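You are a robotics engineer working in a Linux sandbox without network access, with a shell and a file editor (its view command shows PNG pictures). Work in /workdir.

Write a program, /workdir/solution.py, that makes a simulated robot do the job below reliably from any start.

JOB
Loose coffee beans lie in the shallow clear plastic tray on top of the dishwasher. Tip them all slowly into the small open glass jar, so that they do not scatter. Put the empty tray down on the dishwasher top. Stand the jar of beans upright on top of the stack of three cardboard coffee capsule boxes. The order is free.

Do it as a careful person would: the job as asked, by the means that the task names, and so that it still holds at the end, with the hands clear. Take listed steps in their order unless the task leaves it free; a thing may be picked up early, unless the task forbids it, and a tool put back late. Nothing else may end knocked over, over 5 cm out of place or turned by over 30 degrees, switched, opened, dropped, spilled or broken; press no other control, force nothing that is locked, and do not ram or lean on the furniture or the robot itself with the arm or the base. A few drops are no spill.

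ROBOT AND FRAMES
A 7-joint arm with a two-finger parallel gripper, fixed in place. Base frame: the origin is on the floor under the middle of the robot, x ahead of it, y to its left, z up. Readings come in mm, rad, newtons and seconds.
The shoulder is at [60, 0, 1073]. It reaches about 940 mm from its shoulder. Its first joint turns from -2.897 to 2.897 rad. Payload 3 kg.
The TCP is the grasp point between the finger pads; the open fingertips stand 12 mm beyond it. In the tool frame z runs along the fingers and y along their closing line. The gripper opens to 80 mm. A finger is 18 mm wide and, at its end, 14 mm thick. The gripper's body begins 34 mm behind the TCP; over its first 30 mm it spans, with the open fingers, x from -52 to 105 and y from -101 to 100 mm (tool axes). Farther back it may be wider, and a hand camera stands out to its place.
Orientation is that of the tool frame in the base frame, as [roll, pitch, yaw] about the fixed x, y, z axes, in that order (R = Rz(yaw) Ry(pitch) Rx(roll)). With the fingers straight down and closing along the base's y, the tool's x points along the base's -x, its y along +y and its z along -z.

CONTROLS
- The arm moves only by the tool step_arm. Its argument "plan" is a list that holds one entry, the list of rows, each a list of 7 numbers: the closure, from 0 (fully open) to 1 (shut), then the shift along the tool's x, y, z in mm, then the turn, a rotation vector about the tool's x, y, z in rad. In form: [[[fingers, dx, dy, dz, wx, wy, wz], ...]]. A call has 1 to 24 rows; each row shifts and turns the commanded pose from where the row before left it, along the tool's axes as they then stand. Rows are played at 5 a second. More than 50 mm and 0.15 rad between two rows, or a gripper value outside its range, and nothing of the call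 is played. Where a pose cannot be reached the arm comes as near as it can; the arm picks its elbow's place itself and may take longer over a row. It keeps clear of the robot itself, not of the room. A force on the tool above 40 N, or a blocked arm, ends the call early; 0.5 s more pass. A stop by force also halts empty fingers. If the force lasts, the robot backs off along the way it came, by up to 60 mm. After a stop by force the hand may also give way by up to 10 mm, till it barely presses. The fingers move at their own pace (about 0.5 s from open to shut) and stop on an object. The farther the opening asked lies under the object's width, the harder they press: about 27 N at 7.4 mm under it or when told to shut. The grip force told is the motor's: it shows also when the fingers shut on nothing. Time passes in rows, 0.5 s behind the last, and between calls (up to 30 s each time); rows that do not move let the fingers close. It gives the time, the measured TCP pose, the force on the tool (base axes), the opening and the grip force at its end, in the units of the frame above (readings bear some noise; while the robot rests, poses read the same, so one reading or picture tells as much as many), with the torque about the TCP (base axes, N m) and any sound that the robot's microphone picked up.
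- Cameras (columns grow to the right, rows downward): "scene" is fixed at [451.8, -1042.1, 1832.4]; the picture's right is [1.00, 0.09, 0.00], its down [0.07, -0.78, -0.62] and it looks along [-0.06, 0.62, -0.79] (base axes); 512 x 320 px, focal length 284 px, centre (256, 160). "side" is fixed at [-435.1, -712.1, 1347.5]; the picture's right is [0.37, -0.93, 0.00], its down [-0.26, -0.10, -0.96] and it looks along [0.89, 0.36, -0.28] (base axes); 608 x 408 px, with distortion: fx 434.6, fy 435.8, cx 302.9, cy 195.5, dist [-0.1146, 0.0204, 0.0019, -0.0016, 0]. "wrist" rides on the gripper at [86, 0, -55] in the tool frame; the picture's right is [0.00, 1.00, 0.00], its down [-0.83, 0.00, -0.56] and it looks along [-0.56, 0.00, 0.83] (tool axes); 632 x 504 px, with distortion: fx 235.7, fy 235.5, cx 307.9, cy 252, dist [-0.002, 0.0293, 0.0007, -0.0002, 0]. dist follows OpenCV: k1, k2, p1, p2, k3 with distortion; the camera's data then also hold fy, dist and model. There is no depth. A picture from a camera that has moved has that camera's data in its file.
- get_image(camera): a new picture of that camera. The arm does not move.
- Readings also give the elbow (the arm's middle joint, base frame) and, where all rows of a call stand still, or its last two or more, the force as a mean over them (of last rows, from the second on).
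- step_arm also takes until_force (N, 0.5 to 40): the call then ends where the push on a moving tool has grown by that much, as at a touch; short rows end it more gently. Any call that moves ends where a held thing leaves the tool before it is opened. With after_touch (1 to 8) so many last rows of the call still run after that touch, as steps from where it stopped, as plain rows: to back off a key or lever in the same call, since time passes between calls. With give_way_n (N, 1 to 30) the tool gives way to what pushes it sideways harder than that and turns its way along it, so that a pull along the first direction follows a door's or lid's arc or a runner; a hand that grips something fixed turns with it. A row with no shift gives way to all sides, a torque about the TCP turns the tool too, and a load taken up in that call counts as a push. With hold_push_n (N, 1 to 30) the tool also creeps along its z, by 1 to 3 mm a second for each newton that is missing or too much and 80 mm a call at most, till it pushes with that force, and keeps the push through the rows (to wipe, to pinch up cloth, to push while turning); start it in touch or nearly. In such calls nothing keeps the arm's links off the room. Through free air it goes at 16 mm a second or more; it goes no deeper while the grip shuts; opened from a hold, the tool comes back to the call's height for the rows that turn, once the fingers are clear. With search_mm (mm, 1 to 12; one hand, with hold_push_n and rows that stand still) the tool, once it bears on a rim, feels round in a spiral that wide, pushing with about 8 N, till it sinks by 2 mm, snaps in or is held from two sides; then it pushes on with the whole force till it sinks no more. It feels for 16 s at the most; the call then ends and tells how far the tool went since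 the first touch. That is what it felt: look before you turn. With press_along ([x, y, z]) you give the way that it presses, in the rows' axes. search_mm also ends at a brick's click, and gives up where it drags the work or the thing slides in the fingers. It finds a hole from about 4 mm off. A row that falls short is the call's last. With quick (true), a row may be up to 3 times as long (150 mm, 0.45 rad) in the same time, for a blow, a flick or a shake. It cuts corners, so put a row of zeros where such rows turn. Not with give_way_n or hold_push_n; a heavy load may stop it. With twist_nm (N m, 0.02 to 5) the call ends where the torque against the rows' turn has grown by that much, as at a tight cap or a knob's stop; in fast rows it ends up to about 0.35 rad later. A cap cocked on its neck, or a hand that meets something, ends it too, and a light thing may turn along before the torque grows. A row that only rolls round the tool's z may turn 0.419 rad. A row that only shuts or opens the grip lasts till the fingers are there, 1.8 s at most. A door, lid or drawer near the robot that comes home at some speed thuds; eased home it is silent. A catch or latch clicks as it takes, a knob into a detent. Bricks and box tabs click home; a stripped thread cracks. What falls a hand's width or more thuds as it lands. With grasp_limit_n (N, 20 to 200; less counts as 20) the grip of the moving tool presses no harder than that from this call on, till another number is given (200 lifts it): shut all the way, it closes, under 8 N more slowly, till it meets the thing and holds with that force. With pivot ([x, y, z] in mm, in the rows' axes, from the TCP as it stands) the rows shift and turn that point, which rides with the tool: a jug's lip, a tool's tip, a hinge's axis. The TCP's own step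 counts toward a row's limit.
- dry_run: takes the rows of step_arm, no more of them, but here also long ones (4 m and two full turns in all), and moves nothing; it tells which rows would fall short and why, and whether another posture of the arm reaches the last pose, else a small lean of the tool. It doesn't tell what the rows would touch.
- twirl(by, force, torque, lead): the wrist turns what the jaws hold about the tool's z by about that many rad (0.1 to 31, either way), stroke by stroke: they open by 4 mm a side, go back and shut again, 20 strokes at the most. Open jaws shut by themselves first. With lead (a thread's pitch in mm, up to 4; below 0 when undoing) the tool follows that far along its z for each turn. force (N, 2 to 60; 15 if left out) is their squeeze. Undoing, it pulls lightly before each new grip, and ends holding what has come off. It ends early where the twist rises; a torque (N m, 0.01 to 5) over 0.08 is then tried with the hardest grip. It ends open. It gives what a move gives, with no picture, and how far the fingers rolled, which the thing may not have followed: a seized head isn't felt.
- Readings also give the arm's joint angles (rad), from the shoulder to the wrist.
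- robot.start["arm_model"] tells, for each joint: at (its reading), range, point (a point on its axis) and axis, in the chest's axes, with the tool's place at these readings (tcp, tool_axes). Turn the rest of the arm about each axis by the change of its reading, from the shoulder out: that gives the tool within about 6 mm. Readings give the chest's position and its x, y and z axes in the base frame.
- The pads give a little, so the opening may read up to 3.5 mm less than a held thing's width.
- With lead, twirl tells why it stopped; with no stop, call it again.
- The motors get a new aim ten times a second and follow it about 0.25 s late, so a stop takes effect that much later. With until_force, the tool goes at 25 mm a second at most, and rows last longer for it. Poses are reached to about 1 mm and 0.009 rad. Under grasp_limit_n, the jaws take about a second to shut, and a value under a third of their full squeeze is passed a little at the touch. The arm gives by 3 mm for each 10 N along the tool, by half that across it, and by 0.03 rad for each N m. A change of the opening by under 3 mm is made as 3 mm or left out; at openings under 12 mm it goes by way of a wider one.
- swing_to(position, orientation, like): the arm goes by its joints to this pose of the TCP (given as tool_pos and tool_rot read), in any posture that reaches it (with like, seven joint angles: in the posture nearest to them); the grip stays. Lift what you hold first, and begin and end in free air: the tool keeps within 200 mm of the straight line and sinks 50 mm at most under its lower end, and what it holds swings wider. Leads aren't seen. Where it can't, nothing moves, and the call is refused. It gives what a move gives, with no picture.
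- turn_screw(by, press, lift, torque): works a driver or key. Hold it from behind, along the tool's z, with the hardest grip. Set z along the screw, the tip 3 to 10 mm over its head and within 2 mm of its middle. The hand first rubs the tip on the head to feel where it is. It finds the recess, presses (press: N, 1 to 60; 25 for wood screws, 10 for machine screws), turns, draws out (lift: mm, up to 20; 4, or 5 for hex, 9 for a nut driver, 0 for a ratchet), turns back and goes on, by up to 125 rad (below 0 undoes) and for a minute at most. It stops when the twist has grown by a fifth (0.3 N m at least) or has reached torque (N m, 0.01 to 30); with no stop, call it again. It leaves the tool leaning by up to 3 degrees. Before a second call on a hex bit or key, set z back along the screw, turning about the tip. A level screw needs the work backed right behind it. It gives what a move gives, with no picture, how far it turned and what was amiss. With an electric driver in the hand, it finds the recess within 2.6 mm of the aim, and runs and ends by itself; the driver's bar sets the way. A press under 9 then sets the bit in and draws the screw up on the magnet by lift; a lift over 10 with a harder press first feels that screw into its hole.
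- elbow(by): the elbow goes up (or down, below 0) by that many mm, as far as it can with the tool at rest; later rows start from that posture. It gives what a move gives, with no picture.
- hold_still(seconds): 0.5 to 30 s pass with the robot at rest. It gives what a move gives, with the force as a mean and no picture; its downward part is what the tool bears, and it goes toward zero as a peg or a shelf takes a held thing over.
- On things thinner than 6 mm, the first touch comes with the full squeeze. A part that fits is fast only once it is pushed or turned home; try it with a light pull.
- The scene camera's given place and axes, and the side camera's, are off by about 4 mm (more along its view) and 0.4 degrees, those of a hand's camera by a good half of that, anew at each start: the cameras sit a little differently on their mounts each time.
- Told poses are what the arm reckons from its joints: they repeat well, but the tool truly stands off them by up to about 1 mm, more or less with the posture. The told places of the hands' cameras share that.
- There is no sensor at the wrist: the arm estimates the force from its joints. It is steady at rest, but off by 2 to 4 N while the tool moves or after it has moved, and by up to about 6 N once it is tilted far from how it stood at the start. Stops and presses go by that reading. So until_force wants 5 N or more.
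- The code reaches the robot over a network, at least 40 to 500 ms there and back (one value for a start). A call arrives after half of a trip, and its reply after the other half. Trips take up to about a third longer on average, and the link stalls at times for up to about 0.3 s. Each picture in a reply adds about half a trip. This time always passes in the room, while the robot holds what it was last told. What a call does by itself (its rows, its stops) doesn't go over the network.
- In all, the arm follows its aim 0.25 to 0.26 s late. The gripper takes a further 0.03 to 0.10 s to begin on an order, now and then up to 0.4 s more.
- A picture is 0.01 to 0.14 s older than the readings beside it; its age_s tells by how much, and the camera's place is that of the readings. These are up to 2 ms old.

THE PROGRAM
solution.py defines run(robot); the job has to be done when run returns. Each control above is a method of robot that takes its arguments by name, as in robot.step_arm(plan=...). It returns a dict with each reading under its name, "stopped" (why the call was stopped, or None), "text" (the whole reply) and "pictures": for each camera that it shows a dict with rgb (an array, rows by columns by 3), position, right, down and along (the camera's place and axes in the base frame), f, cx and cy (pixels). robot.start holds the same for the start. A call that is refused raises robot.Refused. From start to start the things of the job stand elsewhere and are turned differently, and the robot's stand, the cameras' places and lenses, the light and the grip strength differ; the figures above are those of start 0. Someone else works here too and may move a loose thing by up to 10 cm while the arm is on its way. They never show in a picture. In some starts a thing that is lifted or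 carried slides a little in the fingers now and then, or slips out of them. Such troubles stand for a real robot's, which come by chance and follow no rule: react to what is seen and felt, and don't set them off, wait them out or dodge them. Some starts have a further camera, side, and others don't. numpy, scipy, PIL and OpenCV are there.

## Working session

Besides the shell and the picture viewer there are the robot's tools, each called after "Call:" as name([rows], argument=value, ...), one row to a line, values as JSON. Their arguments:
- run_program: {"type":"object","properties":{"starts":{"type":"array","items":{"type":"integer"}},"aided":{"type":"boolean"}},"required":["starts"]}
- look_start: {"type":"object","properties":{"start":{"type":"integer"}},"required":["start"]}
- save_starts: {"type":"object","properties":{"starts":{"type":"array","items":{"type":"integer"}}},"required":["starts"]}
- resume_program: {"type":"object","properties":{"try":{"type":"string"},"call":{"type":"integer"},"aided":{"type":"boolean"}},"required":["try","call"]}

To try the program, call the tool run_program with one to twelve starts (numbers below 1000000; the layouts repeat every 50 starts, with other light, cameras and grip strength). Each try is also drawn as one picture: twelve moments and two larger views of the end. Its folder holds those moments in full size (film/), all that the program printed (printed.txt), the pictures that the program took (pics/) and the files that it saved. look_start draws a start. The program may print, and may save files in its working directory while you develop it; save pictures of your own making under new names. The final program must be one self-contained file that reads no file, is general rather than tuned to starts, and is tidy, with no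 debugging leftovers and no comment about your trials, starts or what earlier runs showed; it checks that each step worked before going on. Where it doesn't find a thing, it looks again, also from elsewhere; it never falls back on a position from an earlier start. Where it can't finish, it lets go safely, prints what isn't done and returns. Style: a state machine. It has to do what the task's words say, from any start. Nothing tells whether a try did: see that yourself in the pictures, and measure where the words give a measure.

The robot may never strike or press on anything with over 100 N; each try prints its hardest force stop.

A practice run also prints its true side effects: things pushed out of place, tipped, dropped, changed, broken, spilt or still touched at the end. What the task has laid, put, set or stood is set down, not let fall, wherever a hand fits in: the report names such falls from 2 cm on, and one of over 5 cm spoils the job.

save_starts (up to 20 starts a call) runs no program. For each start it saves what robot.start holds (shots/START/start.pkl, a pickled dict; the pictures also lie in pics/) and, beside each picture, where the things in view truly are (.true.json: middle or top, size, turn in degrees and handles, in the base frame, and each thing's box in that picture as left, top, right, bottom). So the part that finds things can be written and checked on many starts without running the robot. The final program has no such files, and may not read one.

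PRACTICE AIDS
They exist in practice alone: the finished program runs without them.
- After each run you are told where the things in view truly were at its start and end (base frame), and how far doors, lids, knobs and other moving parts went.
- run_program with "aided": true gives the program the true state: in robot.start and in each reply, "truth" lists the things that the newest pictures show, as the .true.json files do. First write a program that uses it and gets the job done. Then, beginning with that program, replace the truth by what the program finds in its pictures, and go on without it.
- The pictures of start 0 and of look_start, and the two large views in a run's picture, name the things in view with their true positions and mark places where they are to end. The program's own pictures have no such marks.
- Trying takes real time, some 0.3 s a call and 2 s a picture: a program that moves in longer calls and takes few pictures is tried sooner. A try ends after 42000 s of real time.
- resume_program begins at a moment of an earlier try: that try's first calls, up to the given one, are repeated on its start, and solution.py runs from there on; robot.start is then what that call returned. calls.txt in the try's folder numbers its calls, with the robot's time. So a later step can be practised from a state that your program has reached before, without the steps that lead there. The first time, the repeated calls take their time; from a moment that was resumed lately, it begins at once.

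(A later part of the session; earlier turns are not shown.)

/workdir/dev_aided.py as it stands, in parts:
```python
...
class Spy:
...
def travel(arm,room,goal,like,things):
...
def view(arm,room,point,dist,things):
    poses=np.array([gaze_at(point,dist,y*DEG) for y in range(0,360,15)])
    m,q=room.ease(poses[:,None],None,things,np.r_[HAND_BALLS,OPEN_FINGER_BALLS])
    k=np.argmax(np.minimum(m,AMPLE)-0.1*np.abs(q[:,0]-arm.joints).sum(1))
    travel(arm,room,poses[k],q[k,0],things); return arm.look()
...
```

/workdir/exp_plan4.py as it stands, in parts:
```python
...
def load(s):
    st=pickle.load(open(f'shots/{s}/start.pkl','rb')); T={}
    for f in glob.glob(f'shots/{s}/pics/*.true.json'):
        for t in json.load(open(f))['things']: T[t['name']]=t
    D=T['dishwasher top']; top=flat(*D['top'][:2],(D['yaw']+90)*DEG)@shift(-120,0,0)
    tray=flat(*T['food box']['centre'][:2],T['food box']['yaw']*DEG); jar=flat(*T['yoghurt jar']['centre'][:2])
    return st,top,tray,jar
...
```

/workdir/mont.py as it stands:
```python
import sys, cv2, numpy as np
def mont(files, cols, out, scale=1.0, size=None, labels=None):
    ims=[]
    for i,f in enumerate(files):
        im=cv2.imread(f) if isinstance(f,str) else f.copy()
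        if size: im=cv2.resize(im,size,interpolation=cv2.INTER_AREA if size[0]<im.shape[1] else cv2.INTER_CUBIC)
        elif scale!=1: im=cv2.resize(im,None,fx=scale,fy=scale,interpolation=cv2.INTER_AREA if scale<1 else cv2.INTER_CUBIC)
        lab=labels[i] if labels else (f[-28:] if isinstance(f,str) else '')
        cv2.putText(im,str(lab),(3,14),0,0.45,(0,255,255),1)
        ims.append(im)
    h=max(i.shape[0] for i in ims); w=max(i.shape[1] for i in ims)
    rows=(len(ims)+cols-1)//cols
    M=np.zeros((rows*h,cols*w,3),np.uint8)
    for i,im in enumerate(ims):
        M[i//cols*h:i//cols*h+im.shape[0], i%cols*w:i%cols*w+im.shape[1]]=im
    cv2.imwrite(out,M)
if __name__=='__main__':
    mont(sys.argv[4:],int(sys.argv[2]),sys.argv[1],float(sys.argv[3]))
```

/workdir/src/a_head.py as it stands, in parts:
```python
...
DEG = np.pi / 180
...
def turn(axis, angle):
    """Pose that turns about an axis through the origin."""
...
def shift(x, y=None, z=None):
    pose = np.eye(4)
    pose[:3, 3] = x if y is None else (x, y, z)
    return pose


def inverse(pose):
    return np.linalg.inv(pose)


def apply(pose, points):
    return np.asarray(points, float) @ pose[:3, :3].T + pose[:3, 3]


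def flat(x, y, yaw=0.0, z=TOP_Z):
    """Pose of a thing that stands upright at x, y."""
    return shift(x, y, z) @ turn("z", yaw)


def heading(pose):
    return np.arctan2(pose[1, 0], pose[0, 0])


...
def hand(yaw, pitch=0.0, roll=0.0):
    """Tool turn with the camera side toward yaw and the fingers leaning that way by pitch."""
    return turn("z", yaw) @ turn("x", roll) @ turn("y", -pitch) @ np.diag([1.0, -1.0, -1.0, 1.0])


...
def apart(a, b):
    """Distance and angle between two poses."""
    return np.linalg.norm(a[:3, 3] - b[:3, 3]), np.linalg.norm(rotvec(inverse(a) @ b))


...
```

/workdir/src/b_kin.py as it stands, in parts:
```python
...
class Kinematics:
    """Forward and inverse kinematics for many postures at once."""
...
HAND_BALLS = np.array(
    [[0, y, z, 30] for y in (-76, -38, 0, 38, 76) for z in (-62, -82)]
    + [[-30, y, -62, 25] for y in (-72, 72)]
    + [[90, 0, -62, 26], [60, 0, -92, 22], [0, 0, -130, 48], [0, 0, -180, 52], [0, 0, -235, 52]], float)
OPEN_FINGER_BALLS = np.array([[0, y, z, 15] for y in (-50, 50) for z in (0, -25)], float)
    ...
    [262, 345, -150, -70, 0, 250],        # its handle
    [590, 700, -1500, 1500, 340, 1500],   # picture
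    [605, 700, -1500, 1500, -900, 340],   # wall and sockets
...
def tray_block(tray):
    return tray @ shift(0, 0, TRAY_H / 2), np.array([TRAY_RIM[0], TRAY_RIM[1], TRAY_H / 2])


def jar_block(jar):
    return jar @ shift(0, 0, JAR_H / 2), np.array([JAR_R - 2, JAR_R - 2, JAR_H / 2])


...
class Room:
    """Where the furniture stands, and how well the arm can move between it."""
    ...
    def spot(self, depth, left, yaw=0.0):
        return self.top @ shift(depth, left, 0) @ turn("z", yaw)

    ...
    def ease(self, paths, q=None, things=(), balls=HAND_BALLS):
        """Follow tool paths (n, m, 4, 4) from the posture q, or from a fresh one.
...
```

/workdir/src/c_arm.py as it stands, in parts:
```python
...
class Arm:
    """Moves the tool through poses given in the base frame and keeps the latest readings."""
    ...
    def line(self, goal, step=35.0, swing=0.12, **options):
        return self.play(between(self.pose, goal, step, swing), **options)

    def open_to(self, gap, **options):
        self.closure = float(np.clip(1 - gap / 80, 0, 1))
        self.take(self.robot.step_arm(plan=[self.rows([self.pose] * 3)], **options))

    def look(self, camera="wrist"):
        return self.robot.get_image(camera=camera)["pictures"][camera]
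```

View /workdir/v/a.png

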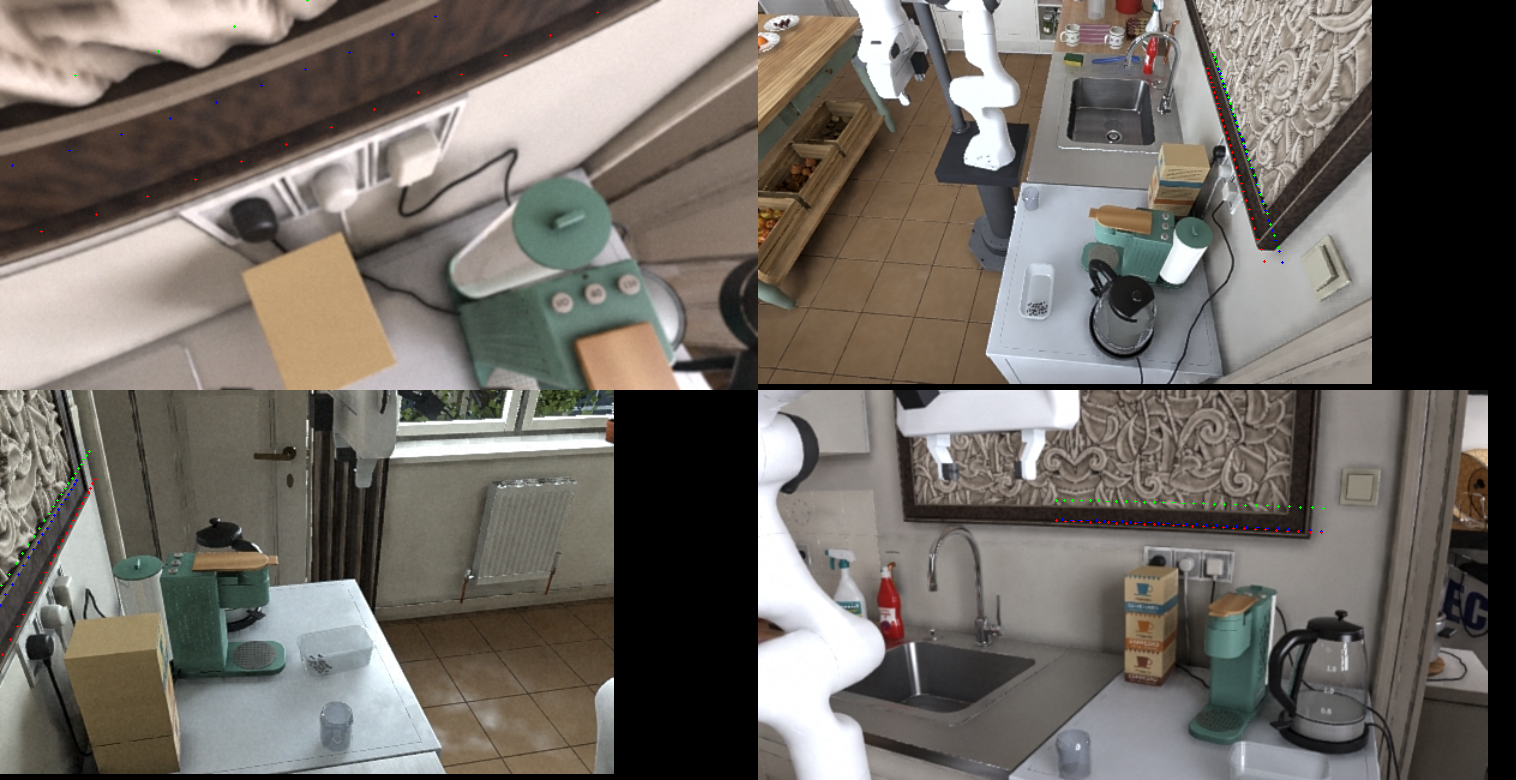

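```bash
cd /workdir; sed -i 's/    \[590, 700, -1500, 1500, 340, 1500\],   # picture/    [603, 700, -1500, 1500, -900, 1500],  # wall with its picture and sockets/; /# wall and sockets/d' src/b_kin.py; cat src/a_head.py src/b_kin.py src/c_arm.py src/d_plan.py dev_aided.py > solution.py
```

```text
(no output)
```

Call:
run_program(starts=[0,2,13], aided=true)

```text
start 0: the program ran to its end; ended at 167 s after 95 calls; force stops 0; side effects: yoghurt jar tipped; picture: runs/007_start0/film.png
truly, at the start (base frame, mm): food box middle [335.0, -673.0, 880.0], turned 91.0 degrees; yoghurt jar middle [266.0, -340.0, 885.0], turned -112.0 degrees; dishwasher top top [335.0, -540.0, 850.0], turned -90.0 degrees; sealed box of medium roast capsules middle [738.0, -317.0, 1072.0], turned -90.0 degrees
truly, at the end (base frame, mm): food box middle [326.0, -560.0, 880.0], turned 89.0 degrees; yoghurt jar middle [729.0, -317.0, 1146.0], turned -32.0 degrees; dishwasher top top [335.0, -540.0, 850.0], turned -90.0 degrees; sealed box of medium roast capsules middle [738.0, -317.0, 1072.0], turned -90.0 degrees; capsule lid middle [550.0, -542.0, 1099.0], turned to -0.0 degrees (shut 0.0, open 85.0); kettle lid middle [572.0, -736.0, 1074.0], turned to -0.0 degrees (shut 0.0, open 82.0); kettle switch middle [502.0, -657.0, 888.0], turned to 0.0 degrees (shut 0.0, open 14.0); coffee machine middle [619.0, -551.0, 973.0], turned -97.0 degrees; dishwasher start button middle [212.0, -368.0, 792.0], slid to -0.0 (shut 0.0, open 3.0); glass kettle middle [551.0, -711.0, 973.0], turned 132.0 degrees; dishwasher programme dial middle [206.0, -318.0, 790.0], turned to 0.0 degrees (shut 0.0, open 120.0); water tank lid middle [734.0, -566.0, 1093.0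], turned -90.0 degrees
truly, parts that move: capsule lid turns from 0 (shut) to 85 (open) degrees: -0 at the start, -0 to -0 on the way, -0 at the end; coffee machine power button slides from 0 (shut) to 3 (open) mm: -0 at the start, -0 to -0 on the way, -0 at the end; coffee machine espresso button slides from 0 (shut) to 3 (open) mm: -0 at the start, -0 to -0 on the way, -0 at the end; coffee machine lungo button slides from 0 (shut) to 3 (open) mm: -0 at the start, -0 to -0 on the way, -0 at the end; kettle lid turns from 0 (shut) to 82 (open) degrees: -0 at the start, -0 to -0 on the way, -0 at the end; kettle switch turns from 0 (shut) to 14 (open) degrees: 0 at the start, 0 to 0 on the way, 0 at the end; dishwasher start button slides from 0 (shut) to 3 (open) mm: -0 at the start, -0 to -0 on the way, -0 at the end; dishwasher programme dial turns from 0 (shut) to 120 (open) degrees: 0 at the start, 0 to 0 on the way, 0 at the end
plan -1 -150 1.16 938.0
tray (array([ 0.,  1., 31.]), 0, 7.6) 27.2
    True (array([ 1.,  1., 30.]), 1, 7.6) [ 262. -638.  986.]
    True (array([ 1.,  1., 30.]), 0, 7.6) [ 269. -558.  987.]
    True (array([ 0.,  0., 30.]), 0, 7.6) [ 332. -430.  987.]
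    True (array([ 0.,  0., 30.]), 0, 7.6) [ 417. -287.  987.]
    True (array([ 1.,  0., 30.]), 0, 7.6) [ 434. -260.  921.]
   pour 70 True (array([ 0.,  1., 31.]), 70, 7.6) [-0.922 -0.168 -0.295  2.44   0.829  1.351 -1.417] model [2.4]
   pour 124 True (array([ 0.,  1., 30.]), 124, 7.6) [-1.22   0.469 -0.442  2.131  1.141  2.337 -1.957] model [3.]
   put True (array([-0.,  1., 30.]), 0, 7.6) 1.31
   put True (array([ 0.,  0., 30.]), 0, 7.6) 1.31
   stop: puttray 54 stopped in row 24: the force on the tool changed by as much as was asked; the commanded pose now lies on the row's line, as far along as the tool got
set [1.1, -1.2, 0.8] [0.1 0.8 0. ]
jar 57.4 27.4 (array([-6., -0., 13.]), 0, 57.4) m1.25
   stop: carryjar 68 stopped in row 5: the held thing left the tool; the commanded pose is now the measured one
    False (array([-125.,   27.,   78.]), 91, 0.0) [ 265. -340. 1012.]
!! jar lost {'name': 'yoghurt jar', 'centre': [224.0, -395.0, 879.0], 'size': [60.0, 60.0, 70.0], 'yaw': -32.0, 'tilt': 91, 'foot_top_z': [841.0, 918.0]}
jar 55.9 27.3 (array([-11.,  -0.,  18.]), 91, 55.9) m1.25
    True (array([-11.,   0.,  19.]), 91, 55.9) [ 221. -395. 1132.]
    True (array([-10.,  -1.,  18.]), 91, 55.9) [ 353. -375. 1195.]
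    True (array([-10.,  -0.,  18.]), 91, 55.9) [ 540. -347. 1195.]
    True (array([-10.,  -0.,  19.]), 91, 55.9) [ 726. -318. 1195.]
   stop: setjar 89 stopped in row 9: the force on the tool changed by as much as was asked; the commanded pose now lies on the row's line, as far along as the tool got
set [0.2, 0.2, 3.5] [0.1 0.3 1.6]

start 2: the program ran to its end; ended at 180 s after 104 calls; force stops 0; side effects: yoghurt jar tipped; food box was dropped, not set down; picture: runs/007_start2/film.png
truly, at the start (base frame, mm): food box middle [298.0, -683.0, 880.0], turned -153.0 degrees; yoghurt jar middle [440.0, -346.0, 885.0], turned -120.0 degrees; dishwasher top top [335.0, -540.0, 850.0], turned -90.0 degrees; sealed box of medium roast capsules middle [738.0, -317.0, 1072.0], turned -90.0 degrees; tap spout middle [702.0, 225.0, 1122.0], turned to 0.0 degrees (shut 0.0, open 60.0)
truly, at the end (base frame, mm): food box middle [231.0, -1535.0, 33.0], turned -162.0 degrees; yoghurt jar middle [727.0, -315.0, 1146.0], turned -125.0 degrees; dishwasher top top [335.0, -540.0, 850.0], turned -90.0 degrees; sealed box of medium roast capsules middle [739.0, -317.0, 1072.0], turned -90.0 degrees; capsule lid middle [550.0, -542.0, 1099.0], turned to -0.0 degrees (shut 0.0, open 85.0); dishwasher start button middle [212.0, -368.0, 792.0], slid to -0.0 (shut 0.0, open 3.0); coffee machine middle [619.0, -551.0, 973.0], turned -97.0 degrees; kettle switch middle [502.0, -657.0, 888.0], turned to 0.0 degrees (shut 0.0, open 14.0); kettle lid middle [572.0, -736.0, 1074.0], turned to -0.0 degrees (shut 0.0, open 82.0); dishwasher programme dial middle [206.0, -318.0, 790.0], turned to 0.0 degrees (shut 0.0, open 120.0); dishwasher power button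 middle [212.0, -268.0, 792.0], slid to -0.0 (shut 0.0, open 3.0); water tank lid middle [734.0, -566.0, 1093.0], turned -90.0 degrees; glass kettle middle [551.0, -711.0, 973.0], turned 132.0 degrees
truly, parts that move: tap spout turns from 0 (shut) to 60 (open) degrees: 0 at the start, 0 to 0 on the way, 0 at the end; capsule lid turns from 0 (shut) to 85 (open) degrees: -0 at the start, -0 to -0 on the way, -0 at the end; coffee machine espresso button slides from 0 (shut) to 3 (open) mm: -0 at the start, -0 to -0 on the way, -0 at the end; coffee machine power button slides from 0 (shut) to 3 (open) mm: -0 at the start, -0 to -0 on the way, -0 at the end; coffee machine lungo button slides from 0 (shut) to 3 (open) mm: -0 at the start, -0 to -0 on the way, -0 at the end; kettle lid turns from 0 (shut) to 82 (open) degrees: -0 at the start, -0 to -0 on the way, -0 at the end; kettle switch turns from 0 (shut) to 14 (open) degrees: 0 at the start, 0 to 0 on the way, 0 at the end; dishwasher start button slides from 0 (shut) to 3 (open) mm: -0 at the start, -0 to -0 on the way, -0 at the end
), 1, 6.4) [ 243. -595.  921.]
    True (array([-6., -4., 11.]), 1, 6.4) [ 234. -527.  921.]
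    True (array([-6., -3., 11.]), 1, 6.4) [ 233. -506.  921.]
   pour 25 True (array([-6., -4., 11.]), 24, 6.4) [-0.539  0.07  -0.611  2.196 -0.143  0.99   0.602] model [3.]
   pour 50 True (array([-6., -5., 11.]), 49, 6.4) [-0.407 -0.017 -0.496  2.215 -0.627  1.164  1.119] model [1.45]
   pour 70 True (array([-6., -3., 11.]), 69, 6.4) [-0.293  0.068 -0.387  2.162 -0.831  1.415  1.395] model [1.04]
   pour 84 True (array([-6., -4., 11.]), 83, 6.4) [-0.222  0.185 -0.346  2.103 -0.923  1.595  1.524] model [1.61]
   pour 96 True (array([-6., -5., 11.]), 94, 6.4) [-0.161  0.29  -0.325  2.051 -0.984  1.744  1.599] model [1.85]
   pour 104 True (array([-5., -5., 12.]), 102, 6.4) [-0.077  0.393 -0.37   2.002 -0.998  1.84   1.634] model [1.47]
   pour 110 True (array([-5., -5., 13.]), 108, 6.4) [-0.052  0.459 -0.368  1.974 -1.025  1.902  1.655] model [1.33]
   pour 116 True (array([-5., -4., 11.]), 114, 6.4) [-0.03   0.536 -0.372  1.936 -1.04   1.967  1.674] model [1.18]
   pour 124 True (array([-5., -5., 12.]), 122, 6.4) [-2.000e-03  6.490e-01 -3.770e-01  1.880e+00 -1.058e+00  2.054e+00
  1.693e+00] model [1.07]
   stop: back 59 stopped in row 21: the held thing left the tool; the commanded pose is now the measured one
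   put True (array([-978.,   86., -837.]), 3, 0.0) 2.59
set [-0.1, -0.3, 2.4] [ 0.2  0.  -3.3]
jar 58.3 25.9 (array([-7.,  1., 13.]), 0, 58.3) m1.25
   stop: carryjar 75 stopped in row 5: the held thing left the tool; the commanded pose is now the measured one
    False (array([-68.,  81., 109.]), 91, 0.0) [ 365. -376. 1007.]
!! jar lost {'name': 'yoghurt jar', 'centre': [408.0, -445.0, 879.0], 'size': [60.0, 60.0, 70.0], 'yaw': -150.0, 'tilt': 91, 'foot_top_z': [837.0, 922.0]}
!! moved yoghurt jar [409.0, -445.0, 879.0] [410.0, -441.0, 879.0] -150.0 -168.0 call 86 step_arm shutjar tcp [409.4, -442.7, 899.4] [409.1, -442.6, 900.8] 155.6
jar 55.7 25.6 (array([-13.,  -0.,  17.]), 91, 55.7) m0.79
    True (array([-13.,   0.,  17.]), 91, 55.7) [ 410. -443. 1132.]
    True (array([-13.,   1.,  17.]), 91, 55.4) [ 533. -393. 1194.]
    True (array([-12.,  -1.,  18.]), 91, 55.4) [ 708. -323. 1194.]
    True (array([-14.,   0.,  19.]), 91, 53.9) [ 727. -316. 1194.]
   stop: setjar 98 stopped in row 8: the force on the tool changed by as much as was asked; the commanded pose now lies on the row's line, as far along as the tool got
set [-2.0, -0.1, 0.9] [0.3 0.3 1.2]

start 13: the program ran to its end; ended at 144 s after 109 calls; force stops 0; side effects: yoghurt jar tipped; yoghurt jar was dropped, not set down; something was spilt; picture: runs/007_start13/film.png
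truly, at the start (base frame, mm): food box middle [217.0, -491.0, 880.0], turned 111.0 degrees; yoghurt jar middle [211.0, -262.0, 885.0], turned -27.0 degrees; dishwasher top top [285.0, -490.0, 850.0], turned -90.0 degrees; sealed box of medium roast capsules middle [688.0, -267.0, 1072.0], turned -90.0 degrees; capsule lid middle [500.0, -492.0, 1099.0], turned to -0.0 degrees (shut 0.0, open 85.0)
truly, at the end (base frame, mm): food box middle [274.0, -511.0, 880.0], turned 60.0 degrees; yoghurt jar middle [-56.0, -376.0, 29.0], turned -147.0 degrees; dishwasher top top [285.0, -490.0, 850.0], turned -90.0 degrees; sealed box of medium roast capsules middle [688.0, -267.0, 1072.0], turned -90.0 degrees; capsule lid middle [500.0, -492.0, 1099.0], turned to -0.0 degrees (shut 0.0, open 85.0); kettle lid middle [523.0, -686.0, 1074.0], turned to -0.0 degrees (shut 0.0, open 82.0); kettle switch middle [452.0, -607.0, 888.0], turned to 0.0 degrees (shut 0.0, open 14.0); coffee machine espresso button middle [611.0, -506.0, 1098.0], slid to -0.0 (shut 0.0, open 3.0); coffee machine power button middle [615.0, -475.0, 1098.0], slid to -0.0 (shut 0.0, open 3.0); coffee machine lungo button middle [607.0, -537.0, 1098.0], slid to -0.0 (shut 0.0, open 3.0); coffee machine middle [569.0, -501.0, 973.0], turned -97.0 degrees; glass kettle middle [501.0, -661.0, 973.0], turned 132.0 degrees; dishwasher programme dial middle [156.0, -268.0, 790.0], turned to 0.0 degrees (shut 0.0, open 120.0); water tank lid middle [684.0, -515.0, 1093.0], turned -90.0 degrees
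truly, parts that move: capsule lid turns from 0 (shut) to 85 (open) degrees: -0 at the start, -0 to -0 on the way, -0 at the end; coffee machine espresso button slides from 0 (shut) to 3 (open) mm: -0 at the start, -0 to -0 on the way, -0 at the end; coffee machine power button slides from 0 (shut) to 3 (open) mm: -0 at the start, -0 to -0 on the way, -0 at the end; coffee machine lungo button slides from 0 (shut) to 3 (open) mm: -0 at the start, -0 to -0 on the way, -0 at the end; kettle lid turns from 0 (shut) to 82 (open) degrees: -0 at the start, -0 to -0 on the way, -0 at the end; kettle switch turns from 0 (shut) to 14 (open) degrees: 0 at the start, 0 to 0 on the way, 0 at the end; dishwasher programme dial turns from 0 (shut) to 120 (open) degrees: 0 at the start, 0 to 0 on the way, 0 at the end; dishwasher door turns from 0 (shut) to 88 (open) degrees: 0 at the start, 0 to 0 on the way, 0 at the end
plan -1 -170 1.09 938.0
tray (array([ 1., -0., 30.]), 1, 7.0) 35.0
    True (array([ 2., -0., 29.]), 1, 7.0) [ 168. -460.  986.]
    True (array([ 1., -1., 29.]), 3, 7.0) [ 191. -415.  987.]
    True (array([ 1., -2., 28.]), 4, 7.0) [ 246. -361.  987.]
    True (array([ 1., -1., 28.]), 3, 7.0) [ 323. -300.  987.]
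    True (array([ 1., -1., 28.]), 4, 7.0) [ 396. -244.  953.]
    True (array([ 1., -0., 28.]), 3, 7.0) [ 397. -244.  921.]
   pour 70 True (array([ 0., -1., 29.]), 72, 7.0) [-1.26  -0.476 -0.016  2.709  0.796  1.295 -1.194] model [1.32]
   pour 124 True (array([ 1., -1., 29.]), 126, 7.0) [-1.344  0.091 -0.522  2.548  0.948  2.056 -2.044] model [1.94]
   put True (array([ 2., -2., 29.]), 3, 7.0) 1.63
   put True (array([ 1., -1., 29.]), 3, 7.0) 1.63
   stop: puttray 57 stopped in row 24: the force on the tool changed by as much as was asked; the commanded pose now lies on the row's line, as far along as the tool got
set [0.8, 1.0, 0.7] [-0.7 -0.2 -0.6]
jar 58.3 34.9 (array([-8., -1., 13.]), 0, 58.3) m1.25
   stop: carryjar 70 stopped in row 4: the held thing left the tool; the commanded pose is now the measured one
    False (array([-574., -180.,  769.]), 60, 0.0) [ 210. -263. 1002.]
!! jar lost {'name': 'yoghurt jar', 'centre': [22.0, -286.0, 45.0], 'size': [60.0, 60.0, 70.0], 'yaw': 23.0, 'tilt': 60, 'foot_top_z': [-9.0, 99.0]}
jar 0.0 24.5 (array([-485.,    7.,  749.]), 91, 0.0) m1.25
!! jar lost at lift {'name': 'yoghurt jar', 'centre': [-56.0, -376.0, 29.0], 'size': [60.0, 60.0, 70.0], 'yaw': -147.0, 'tilt': 91, 'foot_top_z': [-2.0, 60.0]}
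jar 0.0 17.6 (array([-486.,   -1.,  748.]), 91, 0.0) m1.25
!! jar lost at lift {'name': 'yoghurt jar', 'centre': [-56.0, -376.0, 29.0], 'size': [60.0, 60.0, 70.0], 'yaw': -147.0, 'tilt': 91, 'foot_top_z': [-2.0, 60.0]}
jar 0.0 25.8 (array([-480.,    4.,  753.]), 91, 0.0) m1.25
!! jar lost at lift {'name': 'yoghurt jar', 'centre': [-56.0, -376.0, 29.0], 'size': [60.0, 60.0, 70.0], 'yaw': -147.0, 'tilt': 91, 'foot_top_z': [-2.0, 60.0]}
```

```bash
cd /workdir; head -14 runs/007_start2/printed.txt; sed -n '62,70p' runs/007_start0/calls.txt; cat > dev.py <<'E'
import pickle, cv2, numpy as np, glob
from mont import mont
def loadlog(run):
    L=pickle.load(open(f'runs/{run}/log.pkl','rb'))
    for l in L: l['pic']['rgb']=cv2.imdecode(l['pic']['rgb'],1)
    return L
B=lambda l: l['pic']['rgb'][...,::-1].copy()
E
python3 - <<'E'
from dev import *
ims=[];lab=[]
for r,names in (('007_start0',('pour 96','pour 110','downjar','liftjar')),('007_start2',('shuttray','lifttray','carrytray','pour 124')),('007_start13',('downjar','shutjar','liftjar','carryjar'))):
    L=loadlog(r)
    for n in names:
        l=[l for l in L if l['name']==n and l['cam']=='wrist'][0]; ims.append(B(l)); lab.append(r[4:]+' '+n)
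mont(ims,4,'v/a.png',0.62,labels=lab)
E
```

```text
jar 58.9 0.0 (array([-5.,  1., 37.]), 0, 59.4) m1.40
    True (array([-5., -0., 37.]), 0, 56.0) [ 366. -370.  922.]
   stop: setjar 20 stopped in row 2: the force on the tool changed by as much as was asked; the commanded pose now lies on the row's line, as far along as the tool got
set [-0.9, 1.6, -0.3] [ 0.7  0.1 22. ]
plan 1 40 0.87 872.0
tray (array([-5., -4.,  9.]), 0, 9.3) 0.2
    True (array([-5., -4., 10.]), 1, 6.4) [ 243. -595.  921.]
    True (array([-6., -4., 11.]), 1, 6.4) [ 234. -527.  921.]
    True (array([-6., -3., 11.]), 1, 6.4) [ 233. -506.  921.]
   pour 25 True (array([-6., -4., 11.]), 24, 6.4) [-0.539  0.07  -0.611  2.196 -0.143  0.99   0.602] model [3.]
   pour 50 True (array([-6., -5., 11.]), 49, 6.4) [-0.407 -0.017 -0.496  2.215 -0.627  1.164  1.119] model [1.45]
   pour 70 True (array([-6., -3., 11.]), 69, 6.4) [-0.293  0.068 -0.387  2.162 -0.831  1.415  1.395] model [1.04]
   pour 84 True (array([-6., -4., 11.]), 83, 6.4) [-0.222  0.185 -0.346  2.103 -0.923  1.595  1.524] model [1.61]
   pour 96 True (array([-6., -5., 11.]), 94, 6.4) [-0.161  0.29  -0.325  2.051 -0.984  1.744  1.599] model [1.85]
62 120.4 s step_arm
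63 120.7 s get_image
64 122.5 s step_arm
65 122.8 s get_image
66 124.4 s step_arm
67 124.7 s get_image
68 126.5 s step_arm
69 126.8 s get_image
70 128.8 s step_arm
```

View /workdir/v/a.png

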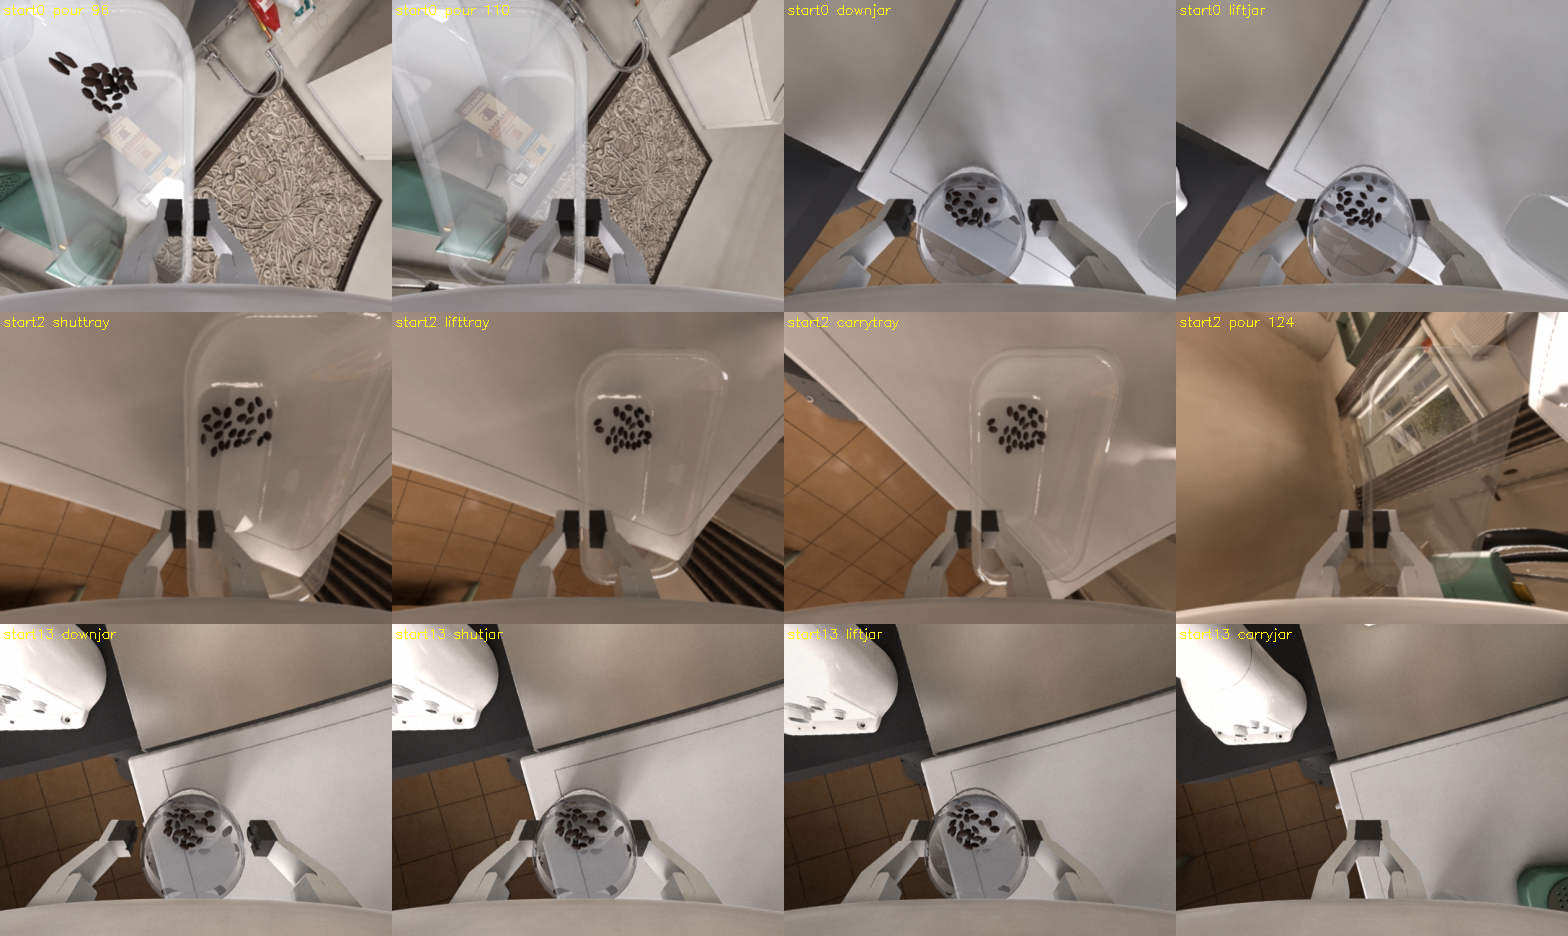

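```bash
cd /workdir; cat > exp2.py <<'E'
def run(robot):
    arm=Arm(robot); arm.closure=1.0
    print(arm.gap,arm.pose[:3,3])
    arm.look()
    for i in range(16):
        arm.line(shift(0,0,10)@arm.pose,step=10)
        t={t['name']:t for t in arm.reply['truth']}['yoghurt jar']
        print(arm.reply['time_s'],round(arm.pose[2,3]),arm.gap,arm.reply['grip_force'],apply(inverse(arm.pose),t['centre']).round(),t['tilt'],t['yaw'],arm.reply['stopped'])
E
cat src/a_head.py src/b_kin.py src/c_arm.py exp2.py > solution.py
```

```text
(no output)
```

Call:
resume_program(try="runs/007_start0", call=66, aided=true)

```text
start 0: the program ran to its end; ended at 141 s after 17 calls; force stops 0; side effects: yoghurt jar tipped; picture: runs/008_start0/film.png
truly, at the start (base frame, mm): food box middle [335.0, -673.0, 880.0], turned 91.0 degrees; yoghurt jar middle [266.0, -340.0, 885.0], turned -112.0 degrees; dishwasher top top [335.0, -540.0, 850.0], turned -90.0 degrees; sealed box of medium roast capsules middle [738.0, -317.0, 1072.0], turned -90.0 degrees
truly, at the end (base frame, mm): food box middle [326.0, -560.0, 880.0], turned 89.0 degrees; yoghurt jar middle [248.0, -418.0, 879.0], turned -3.0 degrees; dishwasher top top [335.0, -540.0, 850.0], turned -90.0 degrees; sealed box of medium roast capsules middle [738.0, -317.0, 1072.0], turned -90.0 degrees; dishwasher start button middle [212.0, -368.0, 792.0], slid to -0.0 (shut 0.0, open 3.0); dishwasher programme dial middle [206.0, -318.0, 790.0], turned to 0.0 degrees (shut 0.0, open 120.0); dishwasher power button middle [212.0, -268.0, 792.0], slid to -0.0 (shut 0.0, open 3.0); capsule lid middle [550.0, -542.0, 1099.0], turned to -0.0 degrees (shut 0.0, open 85.0); coffee machine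 middle [619.0, -551.0, 973.0], turned -97.0 degrees; kettle switch middle [502.0, -657.0, 888.0], turned to 0.0 degrees (shut 0.0, open 14.0)
truly, parts that move: capsule lid turns from 0 (shut) to 85 (open) degrees: -0 at the start, -0 to -0 on the way, -0 at the end; coffee machine power button slides from 0 (shut) to 3 (open) mm: -0 at the start, -0 to -0 on the way, -0 at the end; coffee machine espresso button slides from 0 (shut) to 3 (open) mm: -0 at the start, -0 to -0 on the way, -0 at the end; coffee machine lungo button slides from 0 (shut) to 3 (open) mm: -0 at the start, -0 to -0 on the way, -0 at the end; kettle lid turns from 0 (shut) to 82 (open) degrees: -0 at the start, -0 to -0 on the way, -0 at the end; kettle switch turns from 0 (shut) to 14 (open) degrees: 0 at the start, 0 to 0 on the way, 0 at the end; dishwasher start button slides from 0 (shut) to 3 (open) mm: -0 at the start, -0 to -0 on the way, -0 at the end; dishwasher programme dial turns from 0 (shut) to 120 (open) degrees: 0 at the start, 0 to 0 on the way, 0 at the end
57.4 [ 264.3 -340.1  921.3]
125.8 931 57.4 27.4 [-7. -0. 13.] 0 -112.0 None
126.9 941 57.4 26.6 [-6.  0. 13.] 0 -112.0 None
128.0 951 57.4 26.7 [-6.  0. 13.] 0 -112.0 None
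129.0 962 57.4 0.1 [-39.   9.  55.] 21 -116.0 None
129.8 964 0.0 20.4 [-89.  59.  43.] 91 -5.0 stopped in row 1: the held thing left the tool; the commanded pose is now the measured one
130.8 974 0.0 19.7 [-97.  58.  50.] 91 -3.0 None
131.8 984 0.0 20.1 [-102.   59.   59.] 91 -3.0 None
132.8 993 0.0 20.3 [-108.   59.   66.] 91 -3.0 None
133.8 1004 0.0 20.9 [-113.   59.   75.] 91 -3.0 None
134.9 1014 0.0 20.5 [-119.   59.   84.] 91 -3.0 None
135.9 1024 0.0 19.8 [-123.   59.   92.] 91 -3.0 None
136.9 1034 0.0 20.4 [-129.   59.  101.] 91 -3.0 None
137.9 1044 0.0 20.0 [-135.   59.  109.] 91 -3.0 None
139.0 1054 0.0 20.3 [-141.   59.  118.] 91 -3.0 None
140.0 1064 0.0 20.4 [-146.   59.  126.] 91 -3.0 None
141.2 1074 0.0 19.6 [-151.   59.  134.] 91 -3.0 None
```

```bash
cd /workdir
sed -n '52,62p' runs/007_start0/calls.txt; cat > exp2.py <<'E'
def run(robot):
    arm=Arm(robot); arm.closure=0.0
    jar=flat(266,-340)
    yaw=heading(arm.pose)
    g=shift(jar[:3,3]+[0,0,HH])@hand(yaw,PP*DEG)@shift(0,0,-3)
    arm.line(shift(0,0,70)@g); arm.line(g,step=15); arm.open_to(0); arm.look()
    print(arm.gap,arm.pose[:3,3],yaw)
    for i in range(7):
        arm.line(shift(0,0,20)@arm.pose,step=10)
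        t={t['name']:t for t in arm.reply['truth']}['yoghurt jar']
        print(arm.reply['time_s'],round(arm.pose[2,3]),arm.gap,arm.reply['grip_force'],t['centre'],t['tilt'],t['yaw'],arm.reply['stopped'])
E
(cat src/a_head.py src/b_kin.py src/c_arm.py exp2.py; echo "HH=38;PP=0") > solution.py
```

```text
52 89.8 s step_arm
53 90.1 s get_image
54 96.3 s step_arm
55 97.9 s step_arm
56 99.8 s step_arm
57 100.1 s get_image
58 106.7 s step_arm
59 112.3 s step_arm
60 116.5 s step_arm
61 116.8 s get_image
62 120.4 s step_arm
```

Call:
resume_program(try="runs/007_start0", call=60, aided=true)

```text
start 0: the program ran to its end; ended at 131 s after 11 calls; force stops 0; side effects: none; picture: runs/009_start0/film.png
truly, at the start (base frame, mm): food box middle [335.0, -673.0, 880.0], turned 91.0 degrees; yoghurt jar middle [266.0, -340.0, 885.0], turned -112.0 degrees; dishwasher top top [335.0, -540.0, 850.0], turned -90.0 degrees; sealed box of medium roast capsules middle [738.0, -317.0, 1072.0], turned -90.0 degrees
truly, at the end (base frame, mm): food box middle [326.0, -560.0, 880.0], turned 89.0 degrees; yoghurt jar middle [270.0, -338.0, 885.0], turned -119.0 degrees; dishwasher top top [335.0, -540.0, 850.0], turned -90.0 degrees; sealed box of medium roast capsules middle [738.0, -317.0, 1072.0], turned -90.0 degrees; dishwasher start button middle [212.0, -368.0, 792.0], slid to -0.0 (shut 0.0, open 3.0); dishwasher programme dial middle [206.0, -318.0, 790.0], turned to 0.0 degrees (shut 0.0, open 120.0); dishwasher power button middle [212.0, -268.0, 792.0], slid to -0.0 (shut 0.0, open 3.0); capsule lid middle [550.0, -542.0, 1099.0], turned to -0.0 degrees (shut 0.0, open 85.0); kettle switch middle [502.0, -657.0, 888.0], turned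 to 0.0 degrees (shut 0.0, open 14.0); coffee machine middle [619.0, -551.0, 973.0], turned -97.0 degrees
truly, parts that move: capsule lid turns from 0 (shut) to 85 (open) degrees: -0 at the start, -0 to -0 on the way, -0 at the end; coffee machine power button slides from 0 (shut) to 3 (open) mm: -0 at the start, -0 to -0 on the way, -0 at the end; coffee machine espresso button slides from 0 (shut) to 3 (open) mm: -0 at the start, -0 to -0 on the way, -0 at the end; coffee machine lungo button slides from 0 (shut) to 3 (open) mm: -0 at the start, -0 to -0 on the way, -0 at the end; kettle lid turns from 0 (shut) to 82 (open) degrees: -0 at the start, -0 to -0 on the way, -0 at the end; kettle switch turns from 0 (shut) to 14 (open) degrees: 0 at the start, 0 to 0 on the way, 0 at the end; dishwasher start button slides from 0 (shut) to 3 (open) mm: -0 at the start, -0 to -0 on the way, -0 at the end; dishwasher programme dial turns from 0 (shut) to 120 (open) degrees: 0 at the start, 0 to 0 on the way, 0 at the end
57.4 [ 265.4 -339.   891.1] 0.5269999999999999
123.4 911 57.4 27.4 [265.0, -340.0, 905.0] 0 -112.0 None
124.6 930 57.4 26.3 [265.0, -339.0, 925.0] 0 -112.0 None
125.8 951 57.4 27.2 [265.0, -339.0, 945.0] 0 -112.0 None
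127.2 971 9.1 0.0 [270.0, -338.0, 885.0] 0 -119.0 stopped in row 2: the held thing left the tool; the commanded pose is now the measured one
128.4 991 0.0 21.1 [270.0, -338.0, 885.0] 0 -119.0 None
129.6 1012 0.0 20.7 [270.0, -338.0, 885.0] 0 -119.0 None
130.8 1031 0.0 20.8 [270.0, -338.0, 885.0] 0 -119.0 None
```

```bash
cd /workdir
sed -n '1,/^def run/p' dev_aided.py | sed '$d' > dev_spy.py
cat > exp2.py <<'E'
def run(robot):
    spy=Spy(robot); spy.held={'yoghurt jar':('lift',)}
    try: job(spy)
    finally: pickle.dump(spy.log,open('log.pkl','wb'))
def job(spy):
    arm=Arm(spy); kin=Kinematics(spy.start); T=spy.T
    D=T['dishwasher top']; room=Room(kin,flat(*D['top'][:2],(D['yaw']+90)*DEG)@shift(-120,0,0))
    TR=lambda: flat(*T['food box']['centre'][:2],T['food box']['yaw']*DEG)
    JA=lambda: flat(*T['yoghurt jar']['centre'][:2])
    spy.tag='survey'; view(arm,room,room.spot(170,0)[:3,3],520,[]); arm.look('scene'); arm.look('side')
    spy.tag='survey2'; view(arm,room,room.spot(110,60)[:3,3],380,[])
    G=shift(0,0,HH)@hand(0,PP*DEG)@shift(0,0,-OO)
    for attempt in range(3):
        jar=JA(); things=[tray_block(TR())]
        c=np.array([[shift(0,0,z)@jar@turn('z',y*DEG)@G for z in (65,0,160)] for y in range(0,360,15)])
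        m,q=room.ease(c,None,things,np.r_[HAND_BALLS,OPEN_FINGER_BALLS]); k=np.argmax(m)
        spy.tag='hoverjar'; arm.closure=0; travel(arm,room,c[k,0],q[k,0],things+[jar_block(jar)]); arm.look()
        if apart(JA(),jar)[0]>3: continue
        spy.tag='downjar'; arm.line(c[k,1],step=15,until_force=12); arm.look()
        spy.tag='lift'; arm.open_to(0); g=arm.gap
        arm.line(c[k,2],step=12); arm.line(arm.pose); arm.look(); t=T['yoghurt jar']
        if arm.gap<40:
            print('LOST at',round(arm.pose[2,3]-c[k,1][2,3]),'tilt',t['tilt'],'moved',(np.array(t['centre'])-jar[:3,3]).round())
            if t['tilt']>20: return
            continue
        print('held',g,arm.gap,apply(G@inverse(arm.pose),t['centre']).round(),t['tilt'])
        arm.line(shift(0,0,40)@c[k,1],step=15); arm.line(shift(0,0,-3)@c[k,1],step=5,until_force=6); arm.open_to(80); arm.line(c[k,0],step=15); return
E
(cat src/a_head.py src/b_kin.py src/c_arm.py src/d_plan.py dev_spy.py exp2.py; echo "HH=41;PP=25;OO=5") > solution.py
```

```text
(no output)
```

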